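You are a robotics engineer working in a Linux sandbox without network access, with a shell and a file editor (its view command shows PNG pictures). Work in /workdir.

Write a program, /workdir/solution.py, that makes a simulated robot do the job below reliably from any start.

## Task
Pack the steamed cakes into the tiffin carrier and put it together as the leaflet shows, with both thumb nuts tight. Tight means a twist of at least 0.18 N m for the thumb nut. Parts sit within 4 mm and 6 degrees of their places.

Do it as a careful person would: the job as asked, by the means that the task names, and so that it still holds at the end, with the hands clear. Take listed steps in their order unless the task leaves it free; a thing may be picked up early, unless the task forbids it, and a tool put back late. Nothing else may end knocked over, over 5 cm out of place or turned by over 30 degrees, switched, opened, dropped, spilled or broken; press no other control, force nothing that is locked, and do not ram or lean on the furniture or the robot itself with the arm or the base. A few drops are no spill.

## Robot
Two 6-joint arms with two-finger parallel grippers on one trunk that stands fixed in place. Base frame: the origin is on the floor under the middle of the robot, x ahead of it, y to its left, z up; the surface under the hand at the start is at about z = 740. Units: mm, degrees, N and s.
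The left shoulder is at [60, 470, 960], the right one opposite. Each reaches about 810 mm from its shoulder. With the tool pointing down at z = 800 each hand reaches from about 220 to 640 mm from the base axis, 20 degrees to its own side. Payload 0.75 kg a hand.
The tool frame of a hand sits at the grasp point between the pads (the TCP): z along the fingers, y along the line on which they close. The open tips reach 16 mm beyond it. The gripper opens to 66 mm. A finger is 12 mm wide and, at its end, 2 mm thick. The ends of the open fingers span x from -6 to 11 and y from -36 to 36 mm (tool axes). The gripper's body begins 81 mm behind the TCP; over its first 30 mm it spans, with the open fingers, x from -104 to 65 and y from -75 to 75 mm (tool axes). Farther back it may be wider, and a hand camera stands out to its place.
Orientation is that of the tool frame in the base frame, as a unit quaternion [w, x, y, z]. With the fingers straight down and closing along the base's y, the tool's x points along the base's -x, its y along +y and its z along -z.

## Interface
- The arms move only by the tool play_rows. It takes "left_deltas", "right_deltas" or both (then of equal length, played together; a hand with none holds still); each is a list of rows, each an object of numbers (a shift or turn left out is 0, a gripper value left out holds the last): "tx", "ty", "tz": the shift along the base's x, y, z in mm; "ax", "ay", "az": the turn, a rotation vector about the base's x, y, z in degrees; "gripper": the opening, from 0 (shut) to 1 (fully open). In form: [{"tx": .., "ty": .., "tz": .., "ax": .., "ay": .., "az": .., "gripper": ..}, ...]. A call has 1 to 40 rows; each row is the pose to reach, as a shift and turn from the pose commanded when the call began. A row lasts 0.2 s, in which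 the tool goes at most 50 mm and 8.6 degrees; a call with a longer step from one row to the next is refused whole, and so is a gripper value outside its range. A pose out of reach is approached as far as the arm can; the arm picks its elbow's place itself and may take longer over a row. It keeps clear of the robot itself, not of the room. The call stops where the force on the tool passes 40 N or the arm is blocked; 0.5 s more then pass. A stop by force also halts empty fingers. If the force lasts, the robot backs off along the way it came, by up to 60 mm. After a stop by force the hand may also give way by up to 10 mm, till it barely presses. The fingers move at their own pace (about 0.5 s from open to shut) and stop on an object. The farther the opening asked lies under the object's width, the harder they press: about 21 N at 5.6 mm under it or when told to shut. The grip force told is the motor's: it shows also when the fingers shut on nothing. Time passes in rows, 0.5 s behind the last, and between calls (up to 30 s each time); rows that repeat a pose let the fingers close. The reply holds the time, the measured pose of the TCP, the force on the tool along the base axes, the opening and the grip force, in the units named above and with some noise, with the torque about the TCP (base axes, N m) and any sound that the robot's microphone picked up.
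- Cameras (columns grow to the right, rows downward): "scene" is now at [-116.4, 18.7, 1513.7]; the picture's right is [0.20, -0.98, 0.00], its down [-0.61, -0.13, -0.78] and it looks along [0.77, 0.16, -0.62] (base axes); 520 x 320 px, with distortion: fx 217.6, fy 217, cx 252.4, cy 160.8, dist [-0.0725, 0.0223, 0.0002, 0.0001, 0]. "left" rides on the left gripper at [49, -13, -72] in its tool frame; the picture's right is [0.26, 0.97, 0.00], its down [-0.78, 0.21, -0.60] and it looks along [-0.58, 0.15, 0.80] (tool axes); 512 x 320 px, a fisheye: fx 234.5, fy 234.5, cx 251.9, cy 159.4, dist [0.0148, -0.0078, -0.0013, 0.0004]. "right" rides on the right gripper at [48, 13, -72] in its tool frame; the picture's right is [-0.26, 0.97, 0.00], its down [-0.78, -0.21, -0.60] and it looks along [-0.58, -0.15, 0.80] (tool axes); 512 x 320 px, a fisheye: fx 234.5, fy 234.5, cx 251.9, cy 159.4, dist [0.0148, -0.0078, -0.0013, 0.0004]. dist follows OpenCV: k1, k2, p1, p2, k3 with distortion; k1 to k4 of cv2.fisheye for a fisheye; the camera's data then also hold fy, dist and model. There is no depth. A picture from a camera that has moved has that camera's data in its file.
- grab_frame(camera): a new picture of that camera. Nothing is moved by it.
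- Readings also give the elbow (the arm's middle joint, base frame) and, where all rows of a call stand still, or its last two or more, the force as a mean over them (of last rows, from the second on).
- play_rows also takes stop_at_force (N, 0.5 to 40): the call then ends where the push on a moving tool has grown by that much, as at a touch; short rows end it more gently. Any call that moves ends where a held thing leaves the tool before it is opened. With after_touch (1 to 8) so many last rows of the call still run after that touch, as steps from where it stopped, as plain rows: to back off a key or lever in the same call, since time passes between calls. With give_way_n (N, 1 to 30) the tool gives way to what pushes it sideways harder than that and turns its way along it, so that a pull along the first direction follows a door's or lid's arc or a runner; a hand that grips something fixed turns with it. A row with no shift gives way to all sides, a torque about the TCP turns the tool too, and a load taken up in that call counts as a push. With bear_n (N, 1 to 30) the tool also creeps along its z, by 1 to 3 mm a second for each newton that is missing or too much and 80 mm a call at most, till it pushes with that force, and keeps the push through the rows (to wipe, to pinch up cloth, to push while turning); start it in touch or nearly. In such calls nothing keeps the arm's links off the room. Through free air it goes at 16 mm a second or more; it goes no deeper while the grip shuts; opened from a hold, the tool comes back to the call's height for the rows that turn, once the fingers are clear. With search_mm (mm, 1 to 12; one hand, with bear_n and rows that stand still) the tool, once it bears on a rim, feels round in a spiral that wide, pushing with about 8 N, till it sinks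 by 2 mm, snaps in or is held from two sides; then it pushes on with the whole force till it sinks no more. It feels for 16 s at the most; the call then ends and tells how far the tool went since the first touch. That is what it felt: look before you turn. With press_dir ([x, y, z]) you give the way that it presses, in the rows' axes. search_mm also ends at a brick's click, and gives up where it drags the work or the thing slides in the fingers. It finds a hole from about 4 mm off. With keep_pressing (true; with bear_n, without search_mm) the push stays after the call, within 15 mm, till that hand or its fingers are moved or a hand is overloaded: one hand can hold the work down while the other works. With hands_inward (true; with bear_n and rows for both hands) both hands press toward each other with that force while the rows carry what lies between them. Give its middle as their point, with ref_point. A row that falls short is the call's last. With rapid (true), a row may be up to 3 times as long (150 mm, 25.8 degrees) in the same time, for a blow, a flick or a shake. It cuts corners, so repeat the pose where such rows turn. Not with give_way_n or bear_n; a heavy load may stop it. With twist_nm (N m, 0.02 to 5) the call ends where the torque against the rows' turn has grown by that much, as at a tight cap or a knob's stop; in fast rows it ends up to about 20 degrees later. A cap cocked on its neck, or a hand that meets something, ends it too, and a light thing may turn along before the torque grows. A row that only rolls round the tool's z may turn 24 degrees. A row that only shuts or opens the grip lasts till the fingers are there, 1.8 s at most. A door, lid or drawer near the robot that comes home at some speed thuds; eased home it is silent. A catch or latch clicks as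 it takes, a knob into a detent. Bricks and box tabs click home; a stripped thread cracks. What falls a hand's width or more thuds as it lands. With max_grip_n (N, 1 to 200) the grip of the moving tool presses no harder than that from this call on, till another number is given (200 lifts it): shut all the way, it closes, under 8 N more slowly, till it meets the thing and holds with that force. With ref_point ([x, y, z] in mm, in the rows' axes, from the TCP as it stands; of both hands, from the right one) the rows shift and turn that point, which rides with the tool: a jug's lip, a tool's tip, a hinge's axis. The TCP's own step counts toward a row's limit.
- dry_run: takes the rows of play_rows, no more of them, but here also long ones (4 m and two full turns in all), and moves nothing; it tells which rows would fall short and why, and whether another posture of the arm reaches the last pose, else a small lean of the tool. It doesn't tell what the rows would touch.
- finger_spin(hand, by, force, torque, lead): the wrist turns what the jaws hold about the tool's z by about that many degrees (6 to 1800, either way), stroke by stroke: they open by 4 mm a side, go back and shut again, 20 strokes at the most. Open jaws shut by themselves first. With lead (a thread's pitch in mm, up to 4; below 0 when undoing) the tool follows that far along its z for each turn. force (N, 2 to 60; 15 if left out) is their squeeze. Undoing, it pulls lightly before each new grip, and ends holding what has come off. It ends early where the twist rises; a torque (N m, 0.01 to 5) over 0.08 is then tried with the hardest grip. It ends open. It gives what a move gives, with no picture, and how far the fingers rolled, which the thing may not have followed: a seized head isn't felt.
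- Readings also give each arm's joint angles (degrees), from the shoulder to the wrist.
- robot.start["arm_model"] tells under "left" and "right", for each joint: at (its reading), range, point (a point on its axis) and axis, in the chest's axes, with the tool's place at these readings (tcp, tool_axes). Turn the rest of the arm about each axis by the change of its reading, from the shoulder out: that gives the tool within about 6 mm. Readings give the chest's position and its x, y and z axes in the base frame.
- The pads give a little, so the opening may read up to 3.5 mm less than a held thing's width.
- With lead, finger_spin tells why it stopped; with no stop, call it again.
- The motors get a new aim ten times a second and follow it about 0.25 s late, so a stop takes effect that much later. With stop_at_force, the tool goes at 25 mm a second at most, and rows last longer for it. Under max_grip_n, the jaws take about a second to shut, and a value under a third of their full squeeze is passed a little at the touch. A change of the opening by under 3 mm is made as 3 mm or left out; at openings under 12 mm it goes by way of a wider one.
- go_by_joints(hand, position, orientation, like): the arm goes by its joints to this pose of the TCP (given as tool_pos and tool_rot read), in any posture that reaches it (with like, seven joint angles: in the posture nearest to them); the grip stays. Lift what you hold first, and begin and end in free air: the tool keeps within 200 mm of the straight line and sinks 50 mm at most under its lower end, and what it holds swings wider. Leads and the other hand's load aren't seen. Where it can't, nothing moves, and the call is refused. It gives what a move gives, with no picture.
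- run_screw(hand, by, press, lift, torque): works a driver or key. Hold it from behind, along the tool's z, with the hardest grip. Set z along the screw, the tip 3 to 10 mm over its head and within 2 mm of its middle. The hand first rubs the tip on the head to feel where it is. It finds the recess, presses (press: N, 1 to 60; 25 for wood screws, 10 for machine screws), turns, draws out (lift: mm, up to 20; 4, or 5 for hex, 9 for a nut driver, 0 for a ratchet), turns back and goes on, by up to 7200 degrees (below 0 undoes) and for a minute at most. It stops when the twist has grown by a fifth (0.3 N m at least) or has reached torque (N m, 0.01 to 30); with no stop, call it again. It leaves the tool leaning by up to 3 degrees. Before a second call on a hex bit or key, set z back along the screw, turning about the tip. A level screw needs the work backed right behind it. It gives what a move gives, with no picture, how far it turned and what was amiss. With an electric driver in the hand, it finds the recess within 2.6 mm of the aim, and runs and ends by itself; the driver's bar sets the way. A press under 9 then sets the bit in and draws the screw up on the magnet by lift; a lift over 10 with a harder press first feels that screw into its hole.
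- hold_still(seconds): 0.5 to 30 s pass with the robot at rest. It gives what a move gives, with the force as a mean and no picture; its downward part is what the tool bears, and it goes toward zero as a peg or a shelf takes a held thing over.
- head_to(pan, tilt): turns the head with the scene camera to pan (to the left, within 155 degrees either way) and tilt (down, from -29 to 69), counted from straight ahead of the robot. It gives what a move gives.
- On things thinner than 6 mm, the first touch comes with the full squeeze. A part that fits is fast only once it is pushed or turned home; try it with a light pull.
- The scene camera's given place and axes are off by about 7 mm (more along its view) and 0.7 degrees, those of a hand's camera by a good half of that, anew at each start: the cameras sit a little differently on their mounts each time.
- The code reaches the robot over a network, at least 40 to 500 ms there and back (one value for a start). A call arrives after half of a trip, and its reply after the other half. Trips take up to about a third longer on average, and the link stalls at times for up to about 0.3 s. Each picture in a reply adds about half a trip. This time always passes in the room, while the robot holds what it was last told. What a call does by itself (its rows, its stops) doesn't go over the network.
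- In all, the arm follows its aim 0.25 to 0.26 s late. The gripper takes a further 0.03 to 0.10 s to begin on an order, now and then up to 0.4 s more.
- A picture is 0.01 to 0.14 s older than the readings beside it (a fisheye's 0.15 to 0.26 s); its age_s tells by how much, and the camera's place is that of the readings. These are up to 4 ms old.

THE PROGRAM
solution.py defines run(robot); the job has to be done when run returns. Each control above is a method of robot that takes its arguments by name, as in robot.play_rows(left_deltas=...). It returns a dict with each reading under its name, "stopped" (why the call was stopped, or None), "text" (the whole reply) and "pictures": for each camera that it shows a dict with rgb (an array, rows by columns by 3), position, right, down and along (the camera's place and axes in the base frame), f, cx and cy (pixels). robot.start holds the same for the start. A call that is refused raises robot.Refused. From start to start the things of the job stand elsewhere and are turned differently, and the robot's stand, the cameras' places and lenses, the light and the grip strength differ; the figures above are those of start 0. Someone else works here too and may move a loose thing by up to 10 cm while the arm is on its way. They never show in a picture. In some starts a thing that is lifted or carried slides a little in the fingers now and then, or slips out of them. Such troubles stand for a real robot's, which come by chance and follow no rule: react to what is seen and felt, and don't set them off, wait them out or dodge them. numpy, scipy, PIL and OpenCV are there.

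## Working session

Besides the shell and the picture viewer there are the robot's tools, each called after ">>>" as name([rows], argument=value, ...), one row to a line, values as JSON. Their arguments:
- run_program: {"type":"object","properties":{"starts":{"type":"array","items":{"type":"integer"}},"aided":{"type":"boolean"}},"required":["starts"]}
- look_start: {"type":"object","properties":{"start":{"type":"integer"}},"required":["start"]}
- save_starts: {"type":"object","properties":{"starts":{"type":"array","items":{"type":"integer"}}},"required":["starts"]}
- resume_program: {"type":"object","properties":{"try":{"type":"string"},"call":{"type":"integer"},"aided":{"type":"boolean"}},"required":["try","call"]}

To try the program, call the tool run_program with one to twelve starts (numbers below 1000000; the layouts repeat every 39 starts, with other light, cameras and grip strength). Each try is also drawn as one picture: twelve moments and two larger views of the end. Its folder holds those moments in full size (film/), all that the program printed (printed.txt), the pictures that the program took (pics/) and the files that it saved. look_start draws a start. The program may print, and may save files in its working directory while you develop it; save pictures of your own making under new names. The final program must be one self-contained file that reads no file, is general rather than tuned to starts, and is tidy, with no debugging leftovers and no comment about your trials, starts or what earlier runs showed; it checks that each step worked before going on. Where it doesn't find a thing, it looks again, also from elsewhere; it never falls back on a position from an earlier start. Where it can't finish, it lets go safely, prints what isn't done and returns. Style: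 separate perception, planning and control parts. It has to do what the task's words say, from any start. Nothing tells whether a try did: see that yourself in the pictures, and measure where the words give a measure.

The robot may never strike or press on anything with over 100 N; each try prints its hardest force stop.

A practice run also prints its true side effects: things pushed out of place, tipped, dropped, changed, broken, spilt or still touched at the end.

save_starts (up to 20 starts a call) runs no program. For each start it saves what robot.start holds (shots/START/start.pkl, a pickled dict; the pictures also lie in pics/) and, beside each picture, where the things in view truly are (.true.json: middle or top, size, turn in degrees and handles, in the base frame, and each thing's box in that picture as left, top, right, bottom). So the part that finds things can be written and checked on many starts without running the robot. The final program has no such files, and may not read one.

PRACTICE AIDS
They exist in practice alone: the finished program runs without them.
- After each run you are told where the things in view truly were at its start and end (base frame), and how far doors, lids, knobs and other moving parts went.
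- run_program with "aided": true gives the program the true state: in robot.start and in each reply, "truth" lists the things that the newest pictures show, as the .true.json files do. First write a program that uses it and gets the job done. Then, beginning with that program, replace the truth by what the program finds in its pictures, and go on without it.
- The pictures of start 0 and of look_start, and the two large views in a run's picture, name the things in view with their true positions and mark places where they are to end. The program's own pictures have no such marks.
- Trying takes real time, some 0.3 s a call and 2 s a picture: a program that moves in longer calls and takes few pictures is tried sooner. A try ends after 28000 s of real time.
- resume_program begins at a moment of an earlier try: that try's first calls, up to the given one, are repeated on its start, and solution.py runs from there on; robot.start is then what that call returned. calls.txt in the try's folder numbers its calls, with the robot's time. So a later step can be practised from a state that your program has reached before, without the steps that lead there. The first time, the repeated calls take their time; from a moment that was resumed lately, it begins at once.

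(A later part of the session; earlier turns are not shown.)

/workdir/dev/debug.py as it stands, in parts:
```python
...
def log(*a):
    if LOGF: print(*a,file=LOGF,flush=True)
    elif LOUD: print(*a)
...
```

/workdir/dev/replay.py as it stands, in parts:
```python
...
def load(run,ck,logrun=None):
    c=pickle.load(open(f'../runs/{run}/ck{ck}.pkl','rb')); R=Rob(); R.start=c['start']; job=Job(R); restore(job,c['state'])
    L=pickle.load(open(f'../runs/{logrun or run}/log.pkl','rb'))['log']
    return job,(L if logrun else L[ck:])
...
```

```bash
cd /workdir && grep -v "held\|look 0\|look 1" runs/017_start21/log.txt | cut -c1-260 | head -120
```

```text
   settled [-0.95  0.08  0.03 -0.08  0.08  0.03]
[348] t=639 ready b 178 [547.2 419.5 943.6] -86.7 F [0.0, 0.0, -1.3] T -0.02 39.8 0.0 nut [-0.4   1.4   5.87] 7.0 fy -91.2 [([549.0, 419.0, 936.0], -131.0), ([547.0, 343.0, 842.0], -91.0)]
[352] t=646 stroke b 137 [548.8 420.3 944. ] -130.8 F [3.3, 0.0, -0.9] T 0.15 25.3 9.9 nut [-0.34 -0.08  6.34] 7.0 fy -91.2 [([548.0, 419.0, 936.0], 141.0), ([547.0, 343.0, 842.0], -91.0)]
[356] t=652 stroke b 136 [548.2 419.8 943.7] -130.6 F [2.5, 0.7, 0.2] T 0.08 25.2 9.9 nut [0.48 0.4  5.91] 7.0 fy -91.2 [([548.0, 419.0, 936.0], 52.0), ([547.0, 343.0, 842.0], -91.0)]
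[360] t=659 stroke b 136 [548.4 420.9 944.1] -131.2 F [-2.9, 0.0, 1.5] T 0.11 23.6 9.8 nut [-0.44  1.2   6.27] 7.0 fy -91.2 [([547.0, 420.0, 936.0], -24.0), ([546.0, 344.0, 842.0], -91.0)]
[364] t=665 stroke b 133 [546.6 419.3 943.5] -130.9 F [-7.4, 0.3, 0.1] T 0.17 23.6 10.2 nut [1.99 1.42 5.62] 7.0 fy -91.2 [([547.0, 420.0, 935.0], -112.0), ([546.0, 344.0, 842.0], -91.0)]
[367] t=668 LOOK b 177 [547.2 420.5 943.5] -87.5 F [0.1, 0.1, -1.6] T -0.07 32.6 0.0 nut [-0.59  0.31  6.38] 6.3 fy -91.0 [([547.0, 420.0, 935.0], -112.0), ([546.0, 344.0, 842.0], -91.0)]
[370] t=674 stroke b 135 [546.7 420.4 943.8] -129.2 F [-5.8, 1.0, -1.0] T 0.16 23.6 10.4 nut [0.51 0.77 6.75] 6.3 fy -91.0 [([547.0, 420.0, 935.0], 158.0), ([546.0, 344.0, 842.0], -91.0)]
[374] t=681 stroke b 135 [546.6 419.9 943.8] -129.9 F [-6.3, -0.2, 0.5] T 0.09 23.6 9.7 nut [0.87 0.75 6.66] 6.3 fy -91.0 [([547.0, 420.0, 935.0], 69.0), ([546.0, 344.0, 842.0], -91.0)]
[378] t=688 stroke b 134 [546.4 420.1 943.3] -130.2 F [-6.1, -0.4, -0.3] T 0.14 23.6 9.6 nut [0.84 1.13 6.14] 6.3 fy -91.0 [([547.0, 420.0, 935.0], -20.0), ([546.0, 344.0, 842.0], -91.0)]
[382] t=695 stroke b 135 [546.7 420.2 943.7] -130.5 F [-5.1, 0.6, -0.2] T 0.14 23.6 9.7 nut [0.53 1.01 6.52] 6.3 fy -91.0 [([547.0, 420.0, 934.0], -109.0), ([546.0, 344.0, 842.0], -91.0)]
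[385] t=698 LOOK b 179 [548.2 420.3 943.6] -87.3 F [1.4, -0.4, -1.6] T -0.08 32.6 0.0 nut [ 0.08 -1.15  7.62] 5.4 fy -90.7 [([547.0, 420.0, 934.0], -109.0), ([546.0, 344.0, 842.0], -91.0)]
[388] t=704 stroke b 136 [546.8 420.5 943.7] -128.6 F [2.1, -0.6, 0.0] T 0.13 23.6 10.2 nut [-0.07  0.19  7.63] 5.4 fy -90.7 [([547.0, 420.0, 934.0], 162.0), ([546.0, 344.0, 842.0], -91.0)]
[392] t=710 stroke b 136 [546.7 420.4 944. ] -129.7 F [-2.7, -0.1, 0.0] T 0.14 23.6 9.4 nut [0.01 0.5  7.76] 5.4 fy -90.7 [([547.0, 420.0, 934.0], 72.0), ([546.0, 344.0, 842.0], -91.0)]
[396] t=716 stroke b 135 [546.2 419.7 943.8] -130.0 F [-1.8, 0.0, 0.7] T 0.12 23.6 9.5 nut [0.82 0.49 7.5 ] 5.4 fy -90.7 [([547.0, 420.0, 934.0], -19.0), ([546.0, 344.0, 842.0], -91.0)]
[400] t=723 stroke b 135 [546.5 419.7 944. ] -130.2 F [-6.7, 0.1, 0.3] T 0.17 23.6 9.7 nut [0.59 0.34 7.68] 5.4 fy -90.7 [([547.0, 420.0, 933.0], -109.0), ([546.0, 344.0, 842.0], -91.0)]
[403] t=726 LOOK b 180 [547.6 419.4 944.1] -86.7 F [4.1, 0.3, 0.5] T -0.11 32.6 0.1 nut [ 0.63 -0.2   9.01] 4.3 fy -91.0 [([547.0, 420.0, 933.0], -109.0), ([546.0, 344.0, 842.0], -91.0)]
[406] t=732 stroke b 135 [546.6 419.5 943.6] -130.3 F [-2.8, 0.4, -0.8] T 0.25 23.6 10.0 nut [1.27 0.   8.71] 4.3 fy -91.0 [([547.0, 420.0, 933.0], 160.0), ([546.0, 344.0, 842.0], -91.0)]
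[410] t=738 stroke b 135 [546.5 419.6 943.8] -130.7 F [-10.6, 1.1, 1.2] T 0.15 23.6 10.0 nut [1.19 0.25 8.74] 4.3 fy -91.0 [([547.0, 420.0, 933.0], 71.0), ([546.0, 344.0, 842.0], -91.0)]
[414] t=745 stroke b 136 [547.6 421.3 944.1] -130.6 F [-0.2, -0.1, 0.1] T 0.09 23.6 10.1 nut [-0.85  0.7   8.99] 4.3 fy -91.0 [([547.0, 420.0, 933.0], -19.0), ([546.0, 344.0, 842.0], -91.0)]
[418] t=751 stroke b 135 [547.  420.7 944.2] -130.7 F [-7.2, 1.2, 0.0] T 0.13 23.8 9.7 nut [0.02 0.73 9.05] 4.3 fy -91.0 [([547.0, 420.0, 932.0], -109.0), ([546.0, 344.0, 842.0], -91.0)]
[421] t=754 LOOK b 179 [548.5 420.8 943.6] -87.1 F [6.7, -0.3, 1.8] T -0.08 32.8 0.0 nut [-0.86 -0.81  9.87] 3.3 fy -90.9 [([547.0, 420.0, 932.0], -109.0), ([546.0, 344.0, 842.0], -91.0)]
[424] t=759 stroke b 136 [546.7 419.9 943.5] -128.8 F [-4.1, 0.0, -1.1] T 0.12 23.6 9.5 nut [0.79 0.21 9.64] 3.3 fy -90.9 [([547.0, 420.0, 932.0], 162.0), ([546.0, 344.0, 842.0], -91.0)]
[428] t=766 stroke b 136 [546.7 419.9 943.8] -129.8 F [-3.3, -1.0, 0.3] T 0.14 23.8 9.8 nut [0.78 0.39 9.78] 3.3 fy -90.9 [([547.0, 420.0, 932.0], 72.0), ([546.0, 344.0, 842.0], -91.0)]
[432] t=773 stroke b 135 [546.5 419.8 943.7] -130.3 F [-3.0, 0.8, 0.4] T 0.25 24.0 9.7 nut [0.98 0.53 9.61] 3.3 fy -90.9 [([547.0, 420.0, 932.0], -18.0), ([546.0, 344.0, 842.0], -91.0)]
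[436] t=779 stroke b 135 [546.9 420.2 944.1] -130.8 F [-6.5, 1.1, -0.1] T 0.14 24.0 10.0 nut [0.41 0.56 9.97] 3.3 fy -90.9 [([547.0, 420.0, 931.0], -107.0), ([546.0, 344.0, 842.0], -91.0)]
[439] t=782 LOOK b -180 [548.  420.2 943.7] -86.7 F [5.9, 0.8, 1.1] T -0.15 33.0 0.1 nut [-0.25 -0.14 10.9 ] 2.2 fy -91.0 [([547.0, 420.0, 931.0], -108.0), ([546.0, 344.0, 842.0], -91.0)]
[442] t=788 stroke b 135 [546.5 419.9 943. ] -130.4 F [-5.0, 1.2, 0.1] T 0.18 24.0 10.2 nut [ 1.18  0.22 10.07] 2.2 fy -91.0 [([547.0, 420.0, 931.0], 163.0), ([546.0, 344.0, 842.0], -91.0)]
[446] t=794 stroke b 136 [547.6 421.3 944.3] -130.6 F [-1.5, 1.1, 0.6] T 0.08 24.0 9.4 nut [-0.68  0.71 11.31] 2.2 fy -91.0 [([547.0, 420.0, 931.0], 74.0), ([546.0, 344.0, 842.0], -91.0)]
[450] t=801 stroke b 135 [546.6 420.1 943.7] -130.8 F [-1.9, 0.3, -0.3] T 0.14 24.1 9.4 nut [ 0.87  0.68 10.67] 2.2 fy -91.0 [([547.0, 420.0, 931.0], -16.0), ([546.0, 344.0, 842.0], -91.0)]
[454] t=807 stroke b 135 [546.6 420.2 943.7] -131.0 F [-3.9, -0.1, 0.7] T 0.19 24.1 9.4 nut [ 0.81  0.77 10.64] 2.2 fy -91.0 [([547.0, 420.0, 930.0], -106.0), ([546.0, 344.0, 842.0], -91.0)]
[457] t=809 LOOK b 179 [547.7 420.3 943.8] -87.5 F [2.1, -0.3, 0.0] T -0.07 33.2 0.1 nut [-0.09 -0.38 11.95] 1.2 fy -91.1 [([547.0, 420.0, 930.0], -106.0), ([546.0, 344.0, 842.0], -91.0)]
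  [460] stopped: stopped in row 4 (left hand): the torque grew by the amount asked; the commanded pose is now the measured one
[460] t=815 stroke b 158 [547.6 423.  944.3] -108.6 F [-1.0, 0.9, -0.2] T -0.14 24.1 10.1 nut [-2.34  0.52 12.49] 1.2 fy -91.1 [([547.0, 420.0, 930.0], -171.0), ([546.0, 344.0, 842.0], -91.0)]
[463] t=817 LOOK b 180 [547.8 422.4 943.7] -86.2 F [5.9, -0.9, 0.7] T -0.09 33.2 0.0 nut [-2.09 -0.61 11.98] 1.1 fy -90.8 [([547.0, 420.0, 930.0], -171.0), ([546.0, 344.0, 842.0], -91.0)]
  [466] stopped: stopped in row 4 (left hand): the torque grew by the amount asked; the commanded pose is now the measured one
[466] t=822 tight 0.15 b -153 [547.2 420.7 942.7] -59.1 F [-2.4, 0.4, 0.5] T -0.16 23.0 32.4 nut [-0.02 -0.75 11.18] 1.1 fy -90.8 [([547.0, 420.0, 930.0], -175.0), ([546.0, 344.0, 842.0], -91.0)]
time_s: 821.6
left_tool_pos: [547.2, 420.7, 942.7]
left_tool_rot: [0.004, 0.529, 0.848, -0.012]
left_ft_force: [-2.4, 0.4, 0.5]
left_torque: [0.14, -0.11, -0.16]
left_finger_gap: 23.0
left_grip_force: 32.4
left_joint angles: [5.2, 28.5, 0.0, 71.7, 1.5, 80.2, -59.1]
left_elbow: [255.0, 452.0, 1195.1]
right_tool_pos: [331.9, -471.1, 1033.8]
right_tool_rot: [-0.008, -0.037, 0.999, -0.011]
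right_ft_force: [-0.5, -0.5, -0.3]
right_torque: [-0.02, 0.02, 0.04]
right_finger_gap: 48.3
right_grip_force: 0.0
right_joint angles: [0.7, -15.6, 0.0, 111.6, -1.2, 84.9, -3.4]
right_elbow: [37.1, -469.9, 1265.0]
left joints allow a turn about the tool's z of: [110.0, -230.0]
chest position: [0.1, -0.1, 959.7]
chest axes: [[1.0, 0.0, 0.0], [0.0, 1.0, 0.0], [0.0, 0.0, 1.0]]
head pan, tilt: [27.5, 58.1]
stopped in row 4 (left hand): the torque grew by the amount asked; the commanded pose is now the measured 
[467] t=823 still b -153 [547.2 420.7 942.7] -59.0 F [-1.6, 0.2, 0.1] T -0.14 23.0 33.5 nut [-0.02 -0.72 11.18] 1.1 fy -90.8 [([547.0, 420.0, 930.0], -175.0), ([546.0, 344.0, 842.0], -91.0)]
[468] t=824 open b -151 [548.4 420.5 942.4] -58.8 F [6.4, 0.3, 1.8] T -0.13 33.0 0.0 nut [ 0.72 -1.76 10.87] 1.1 fy -90.8 [([547.0, 420.0, 930.0], -175.0), ([546.0, 344.0, 842.0], -91.0)]
[469] t=824 LOOK b -151 [548.4 420.5 942.4] -58.8 F [6.4, 0.3, 1.8] T -0.13 33.0 0.0 nut [ 0.21 -0.68 11.23] 0.6 fy -90.5 [([547.0, 420.0, 930.0], -175.0), ([546.0, 344.0, 842.0], -91.0)]
  [472] stopped: stopped in row 5 (left hand): the torque grew by the amount asked; the commanded pose is now the measured one
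[472] t=829 tight 0.2 b -154 [547.2 420.6 942.4] -61.8 F [-2.3, -0.6, 0.3] T -0.04 23.0 33.1 nut [ 0.2  -0.3  11.35] 0.6 fy -90.5 [([547.0, 420.0, 930.0], -179.0), ([546.0, 344.0, 842.0], -91.0)]
time_s: 829.0
left_tool_pos: [547.2, 420.6, 942.4]
left_tool_rot: [0.004, 0.55, 0.835, -0.012]
left_ft_force: [-2.3, -0.6, 0.3]
left_torque: [0.21, -0.13, -0.04]
left_finger_gap: 23.0
left_grip_force: 33.1
left_joint angles: [5.2, 28.5, 0.0, 71.7, 1.5, 80.1, -61.8]
left_elbow: [255.0, 452.0, 1195.1]
right_tool_pos: [331.9, -471.1, 1033.8]
right_tool_rot: [-0.008, -0.037, 0.999, -0.011]
right_ft_force: [0.3, -1.0, 0.5]
right_torque: [0.01, -0.03, -0.02]
right_finger_gap: 48.3
right_grip_force: 0.0
right_joint angles: [0.7, -15.6, 0.0, 111.6, -1.2, 84.9, -3.4]
right_elbow: [37.1, -469.9, 1265.0]
left joints allow a turn about the tool's z of: [110.0, -230.0]
chest position: [0.1, -0.1, 959.7]
chest axes: [[1.0, 0.0, 0.0], [0.0, 1.0, 0.0], [0.0, 0.0, 1.0]]
head pan, tilt: [27.5, 58.1]
stopped in row 5 (left hand): the torque grew by the amount asked; the commanded pose is now the measured o
[473] t=831 still b -154 [547.2 420.6 942.4] -61.8 F [-2.4, 1.3, 0.2] T -0.06 23.0 32.9 nut [ 0.2  -0.3  11.35] 0.6 fy -90.5 [([547.0, 420.0, 930.0], -179.0), ([546.0, 344.0, 842.0], -91.0)]
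[474] t=832 open b -154 [547.3 420.  942.3] -61.8 F [-2.1, -0.4, -0.4] T -0.15 33.0 0.1 nut [ 0.82 -0.11 11.23] 0.6 fy -90.5 [([547.0, 420.0, 930.0], -178.0), ([546.0, 344.0, 842.0], -91.0)]
[475] t=832 LOOK b -155 [547.3 420.  942.3] -61.8 F [-2.1, -0.4, -0.4] T -0.15 33.0 0.1 nut [ 0.3   0.62 11.24] 0.8 fy -90.4 [([547.0, 420.0, 930.0], -178.0), ([546.0, 344.0, 842.0], -91.0)]
  [478] stopped: stopped in row 21 (left hand): the torque grew by the amount asked; the commanded pose is now the measured one
[478] t=844 tight 0.26 b 172 [547.1 420.  942.2] -95.3 F [-2.6, -0.4, -0.1] T 0.01 23.1 32.7 nut [ 0.71 -0.39 10.91] 0.8 fy -90.4 [([547.0, 420.0, 930.0], 149.0), ([546.0, 344.0, 842.0], -91.0)]
time_s: 843.5
left_tool_pos: [547.1, 420.0, 942.2]
left_tool_rot: [0.007, 0.768, 0.641, -0.01]
left_ft_force: [-2.6, -0.4, -0.1]
left_torque: [0.23, -0.1, 0.01]
left_finger_gap: 23.1
left_grip_force: 32.7
left_joint angles: [5.3, 28.4, 0.0, 71.9, 1.4, 80.0, -95.3]
left_elbow: [253.9, 452.0, 1196.0]
right_tool_pos: [331.9, -471.1, 1033.8]
right_tool_rot: [-0.008, -0.037, 0.999, -0.011]
right_ft_force: [0.3, 0.5, 0.0]
right_torque: [0.02, -0.01, -0.04]
right_finger_gap: 48.3
right_grip_force: 0.1
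right_joint angles: [0.7, -15.6, 0.0, 111.6, -1.2, 84.9, -3.4]
right_elbow: [37.1, -469.9, 1265.0]
left joints allow a turn about the tool's z of: [80.0, -270.0]
chest position: [0.1, -0.1, 959.7]
chest axes: [[1.0, 0.0, 0.0], [0.0, 1.0, 0.0], [0.0, 0.0, 1.0]]
head pan, tilt: [27.5, 58.1]
stopped in row 21 (left hand): the torque grew by the amount asked; the commanded pose is now the measured one
[479] t=845 still b 172 [547.  420.  942.3] -95.3 F [-1.0, 0.5, 0.7] T -0.08 23.1 32.8 nut [ 0.74 -0.29 11.01] 0.8 fy -90.4 [([547.0, 420.0, 930.0], 149.0), ([546.0, 344.0, 842.0], -91.0)]
[480] t=846 open b 174 [548.  419.8 941.8] -95.1 F [6.8, -0.4, 2.2] T -0.13 33.2 0.0 nut [ 0.78 -1.36 10.51] 0.8 fy -90.4 [([547.0, 420.0, 930.0], 149.0), ([546.0, 344.0, 842.0], -91.0)]
[481] t=846 LOOK b 174 [548.  419.8 941.8] -95.1 F [6.8, -0.4, 2.2] T -0.13 33.2 0.0 nut [ 0.66 -1.02  9.98] 0.9 fy -90.9 [([547.0, 420.0, 930.0], 149.0), ([546.0, 344.0, 842.0], -91.0)]
[484] t=850 creep b -150 [547.  420.5 941.7] -57.4 F [6.1, -1.0, 3.0] T 0.36 23.6 32.6 nut [-0.06 -0.38 10.2 ] 0.9 fy -90.9 [([546.0, 421.0, 930.0], 148.0), ([545.0, 345.0, 842.0], -91.0)]
[485] t=851 creep b -151 [547.  420.5 941.7] -59.1 F [5.3, -1.9, 3.6] T 0.36 23.6 33.3 nut [-0.03 -0.37 10.2 ] 0.9 fy -90.9 [([546.0, 421.0, 930.0], 146.0), ([545.0, 345.0, 842.0], -91.0)]
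[486] t=852 creep b -154 [546.9 420.5 941.7] -61.2 F [4.7, -0.3, 3.2] T 0.47 23.6 33.2 nut [-0.04 -0.25 10.2 ] 0.9 fy -90.9 [([546.0, 421.0, 930.0], 144.0), ([545.0, 345.0, 842.0], -91.0)]
[487] t=853 creep b -155 [546.9 420.5 941.7] -63.3 F [5.5, -1.5, 3.8] T 0.45 23.6 32.2 nut [-0.   -0.26 10.2 ] 0.9 fy -90.9 [([547.0, 421.0, 930.0], 142.0), ([545.0, 345.0, 842.0], -91.0)]
```

```bash
cd /workdir && grep "creep\|end\|SOUND\|held" runs/017_start21/log.txt | tail -26 | cut -c1-230; cat runs/017_start21/printed.txt | tail -5; ls runs/017_start21 | head -30; python3 - <<'EOF'
import pickle
d=pickle.load(open('/workdir/runs/017_start21/log.pkl','rb'))
t=d['log'][-3][2].get('truth')
for x in t: print(x)
EOF
```

```text
[453] t=805 held b -134 [547.7 420.1 943.9] -41.8 F [4.6, 0.2, -0.5] T 0.01 24.3 9.7 nut [ 0.11  0.01 10.86] 2.2 fy -91.0 [([547.0, 420.0, 931.0], -17.0), ([546.0, 344.0, 842.0], -91.0)]
[459] t=813 held b -134 [547.2 420.3 944. ] -40.2 F [-4.0, 0.3, -0.5] T -0.02 24.0 9.8 nut [ 0.02 -0.39 12.29] 1.2 fy -91.1 [([547.0, 420.0, 930.0], -106.0), ([546.0, 344.0, 842.0], -91.0)]
[465] t=820 held b -149 [547.3 420.7 942.7] -54.7 F [2.9, -0.2, 0.9] T -0.11 23.0 32.5 nut [ 0.04 -0.86 11.19] 1.1 fy -90.8 [([547.0, 420.0, 930.0], -171.0), ([546.0, 344.0, 842.0], -91.0)]
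[471] t=827 held b -149 [547.2 420.9 942.4] -55.8 F [-1.8, 0.5, -0.2] T -0.11 23.1 32.9 nut [-0.08 -0.41 11.37] 0.6 fy -90.5 [([547.0, 420.0, 930.0], -175.0), ([546.0, 344.0, 842.0], -91.0)]
[477] t=835 held b -148 [547.6 420.3 942.4] -56.2 F [-3.6, 1.1, 0.2] T -0.22 23.5 33.5 nut [ 0.55 -0.42 11.19] 0.8 fy -90.4 [([547.0, 420.0, 930.0], -178.0), ([546.0, 344.0, 842.0], -91.0)]
[484] t=850 creep b -150 [547.  420.5 941.7] -57.4 F [6.1, -1.0, 3.0] T 0.36 23.6 32.6 nut [-0.06 -0.38 10.2 ] 0.9 fy -90.9 [([546.0, 421.0, 930.0], 148.0), ([545.0, 345.0, 842.0], -91.0)]
[485] t=851 creep b -151 [547.  420.5 941.7] -59.1 F [5.3, -1.9, 3.6] T 0.36 23.6 33.3 nut [-0.03 -0.37 10.2 ] 0.9 fy -90.9 [([546.0, 421.0, 930.0], 146.0), ([545.0, 345.0, 842.0], -91.0)]
[486] t=852 creep b -154 [546.9 420.5 941.7] -61.2 F [4.7, -0.3, 3.2] T 0.47 23.6 33.2 nut [-0.04 -0.25 10.2 ] 0.9 fy -90.9 [([546.0, 421.0, 930.0], 144.0), ([545.0, 345.0, 842.0], -91.0)]
[487] t=853 creep b -155 [546.9 420.5 941.7] -63.3 F [5.5, -1.5, 3.8] T 0.45 23.6 32.2 nut [-0.   -0.26 10.2 ] 0.9 fy -90.9 [([547.0, 421.0, 930.0], 142.0), ([545.0, 345.0, 842.0], -91.0)]
[488] t=853 creep b -157 [546.9 420.5 941.7] -65.0 F [5.0, -1.0, 3.3] T 0.44 23.6 32.7 nut [-0.01 -0.25 10.2 ] 0.9 fy -90.9 [([547.0, 421.0, 930.0], 141.0), ([545.0, 345.0, 842.0], -91.0)]
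[489] t=854 creep b -159 [546.9 420.6 941.7] -67.2 F [4.8, -0.5, 3.5] T 0.43 23.6 33.2 nut [-0.06 -0.27 10.2 ] 0.9 fy -90.9 [([547.0, 421.0, 930.0], 138.0), ([545.0, 345.0, 842.0], -91.0)]
[490] t=855 creep b -161 [546.9 420.6 941.7] -68.9 F [4.7, -0.6, 2.0] T 0.45 23.6 32.3 nut [-0.04 -0.27 10.19] 0.9 fy -90.9 [([547.0, 421.0, 930.0], 137.0), ([545.0, 345.0, 842.0], -91.0)]
[491] t=856 creep b -163 [546.9 420.6 941.7] -70.9 F [5.6, -1.3, 3.2] T 0.46 23.6 32.4 nut [-0.02 -0.26 10.19] 0.9 fy -90.9 [([547.0, 421.0, 930.0], 135.0), ([545.0, 345.0, 842.0], -91.0)]
[492] t=857 creep b -165 [546.8 420.6 941.7] -72.7 F [-0.8, -1.3, -0.4] T 0.5 23.6 33.2 nut [-0.02 -0.15 10.19] 0.9 fy -90.9 [([547.0, 421.0, 930.0], 133.0), ([545.0, 345.0, 842.0], -91.0)]
[493] t=858 creep b -168 [546.8 420.6 941.7] -75.4 F [3.8, -1.0, 1.9] T 0.36 23.6 32.9 nut [ 0.04 -0.14 10.17] 0.9 fy -90.9 [([547.0, 421.0, 930.0], 130.0), ([545.0, 345.0, 842.0], -91.0)]
[494] t=858 creep b -169 [546.8 420.6 941.7] -77.0 F [-1.9, -0.6, 0.3] T 0.35 23.6 32.6 nut [ 0.06 -0.14 10.18] 0.9 fy -90.9 [([547.0, 421.0, 930.0], 128.0), ([545.0, 345.0, 842.0], -91.0)]
[495] t=859 creep b -172 [546.7 420.6 941.7] -79.2 F [3.9, -0.6, 1.9] T 0.39 23.6 33.0 nut [ 0.08 -0.03 10.18] 0.9 fy -90.9 [([547.0, 421.0, 930.0], 126.0), ([545.0, 345.0, 842.0], -91.0)]
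[496] t=860 creep b -173 [546.7 420.6 941.8] -80.8 F [-0.4, -0.2, 0.0] T 0.45 23.6 32.4 nut [ 0.08 -0.05 10.27] 0.9 fy -90.9 [([547.0, 421.0, 930.0], 124.0), ([545.0, 345.0, 842.0], -91.0)]
[497] t=861 creep b -176 [546.7 420.6 941.8] -83.4 F [-3.2, 0.5, 0.0] T 0.38 23.6 32.9 nut [ 0.14 -0.03 10.26] 0.9 fy -90.9 [([547.0, 421.0, 930.0], 122.0), ([545.0, 345.0, 842.0], -91.0)]
[498] t=862 creep b -177 [546.7 420.6 941.7] -84.8 F [-0.4, -0.9, 0.0] T 0.47 23.6 33.3 nut [ 0.15 -0.01 10.17] 0.9 fy -90.9 [([547.0, 421.0, 930.0], 121.0), ([545.0, 345.0, 842.0], -91.0)]
[499] t=862 creep b -179 [546.7 420.6 941.7] -86.7 F [-1.5, -1.7, 0.0] T 0.4 23.6 33.2 nut [ 0.17 -0.03 10.17] 0.9 fy -90.9 [([547.0, 421.0, 930.0], 119.0), ([545.0, 345.0, 842.0], -91.0)]
[500] t=863 creep b 178 [546.7 420.7 941.7] -89.0 F [1.7, -1.2, 1.0] T 0.45 23.6 33.6 nut [ 0.11 -0.01 10.16] 0.9 fy -90.9 [([547.0, 421.0, 930.0], 116.0), ([545.0, 345.0, 842.0], -91.0)]
[501] t=864 creep b 177 [546.7 420.7 941.7] -90.9 F [3.5, -0.6, 1.4] T 0.47 23.6 32.7 nut [ 0.13 -0.03 10.16] 0.9 fy -90.9 [([547.0, 421.0, 930.0], 115.0), ([545.0, 345.0, 842.0], -91.0)]
[502] t=865 creep b 175 [546.6 420.7 941.8] -92.7 F [-1.6, -1.2, 1.2] T 0.51 23.6 33.3 nut [ 0.16  0.08 10.26] 0.9 fy -90.9 [([547.0, 421.0, 930.0], 113.0), ([545.0, 345.0, 842.0], -91.0)]
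[503] t=866 creep b 172 [546.7 420.7 941.7] -94.9 F [0.4, -1.2, 1.0] T 0.53 23.6 32.4 nut [ 0.21 -0.02 10.16] 0.9 fy -90.9 [([547.0, 421.0, 930.0], 111.0), ([545.0, 345.0, 842.0], -91.0)]
[505] t=867 end b 171 [546.6 421.  941.9] -96.0 F [-1.1, 0.2, -0.6] T 0.08 32.6 0.0 nut [-1.62  0.22 12.18] -1.6 fy -91.0 [([547.0, 421.0, 930.0], 111.0), ([545.0, 345.0, 842.0], -91.0)]
robot 870s real 457s cpu 12s calls 506
calls.txt
ck463.pkl
film
film.png
log.pkl
log.txt
o0344.jpg
o0346.jpg
o0348.jpg
o0367.jpg
o0385.jpg
o0403.jpg
o0421.jpg
o0439.jpg
o0457.jpg
o0463.jpg
o0469.jpg
o0475.jpg
o0481.jpg
o0505.jpg
pics
printed.txt
solution.py
{'name': 'tiffin frame', 'centre': [545.0, 345.0, 842.0], 'size': [190.0, 135.0, 187.0], 'yaw': -91.0, 'tilt': 0, 'foot_top_z': [749.0, 936.0]}
{'name': 'green tiffin pan', 'centre': [545.0, 345.0, 790.0], 'size': [174.0, 126.0, 50.0], 'yaw': -91.0, 'tilt': 0, 'foot_top_z': [765.0, 815.0]}
{'name': 'yellow tiffin pan', 'centre': [544.0, 345.0, 840.0], 'size': [174.0, 126.0, 50.0], 'yaw': -91.0, 'tilt': 0, 'foot_top_z': [815.0, 865.0]}
{'name': 'pink tiffin pan', 'centre': [544.0, 345.0, 891.0], 'size': [174.0, 126.0, 50.0], 'yaw': -91.0, 'tilt': 1, 'foot_top_z': [864.0, 918.0]}
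{'name': 'tiffin cover', 'centre': [546.0, 346.0, 927.0], 'size': [174.0, 127.0, 22.0], 'yaw': 89.0, 'tilt': 1, 'foot_top_z': [914.0, 940.0]}
{'name': 'carrying handle', 'centre': [546.0, 344.0, 949.0], 'size': [174.0, 22.0, 58.0], 'yaw': 89.0, 'tilt': 1, 'foot_top_z': [918.0, 980.0]}
{'name': 'thumb nut', 'centre': [547.0, 421.0, 930.0], 'size': [26.0, 26.0, 15.0], 'yaw': 111.0, 'tilt': 0, 'foot_top_z': [922.0, 938.0]}
{'name': 'thumb nut', 'centre': [379.0, 242.0, 756.0], 'size': [26.0, 26.0, 15.0], 'yaw': 164.0, 'tilt': 0, 'foot_top_z': [749.0, 764.0]}
{'name': 'black work board', 'centre': [494.0, 306.0, 744.0], 'size': [840.0, 320.0, 9.0], 'yaw': -91.0, 'tilt': 0, 'foot_top_z': [740.0, 749.0]}
{'name': 'leaflet', 'centre': [815.0, 172.0, 873.0], 'size': [420.0, 193.0, 265.0], 'yaw': -97.0, 'tilt': 0, 'foot_top_z': [740.0, 1005.0]}
{'name': 'prayer mat', 'centre': [520.0, -295.0, 742.0], 'corners': [[342.0, -177.0, 741.0], [342.0, -416.0, 741.0], [699.0, -418.0, 741.0], [699.0, -171.0, 741.0]], 'top_z': 752.0, 'own_corners': [[342.0, -177.0, 741.0], [342.0, -416.0, 741.0], [699.0, -418.0, 741.0], [699.0, -171.0, 741.0]], 'lies_open': 1.0}
```

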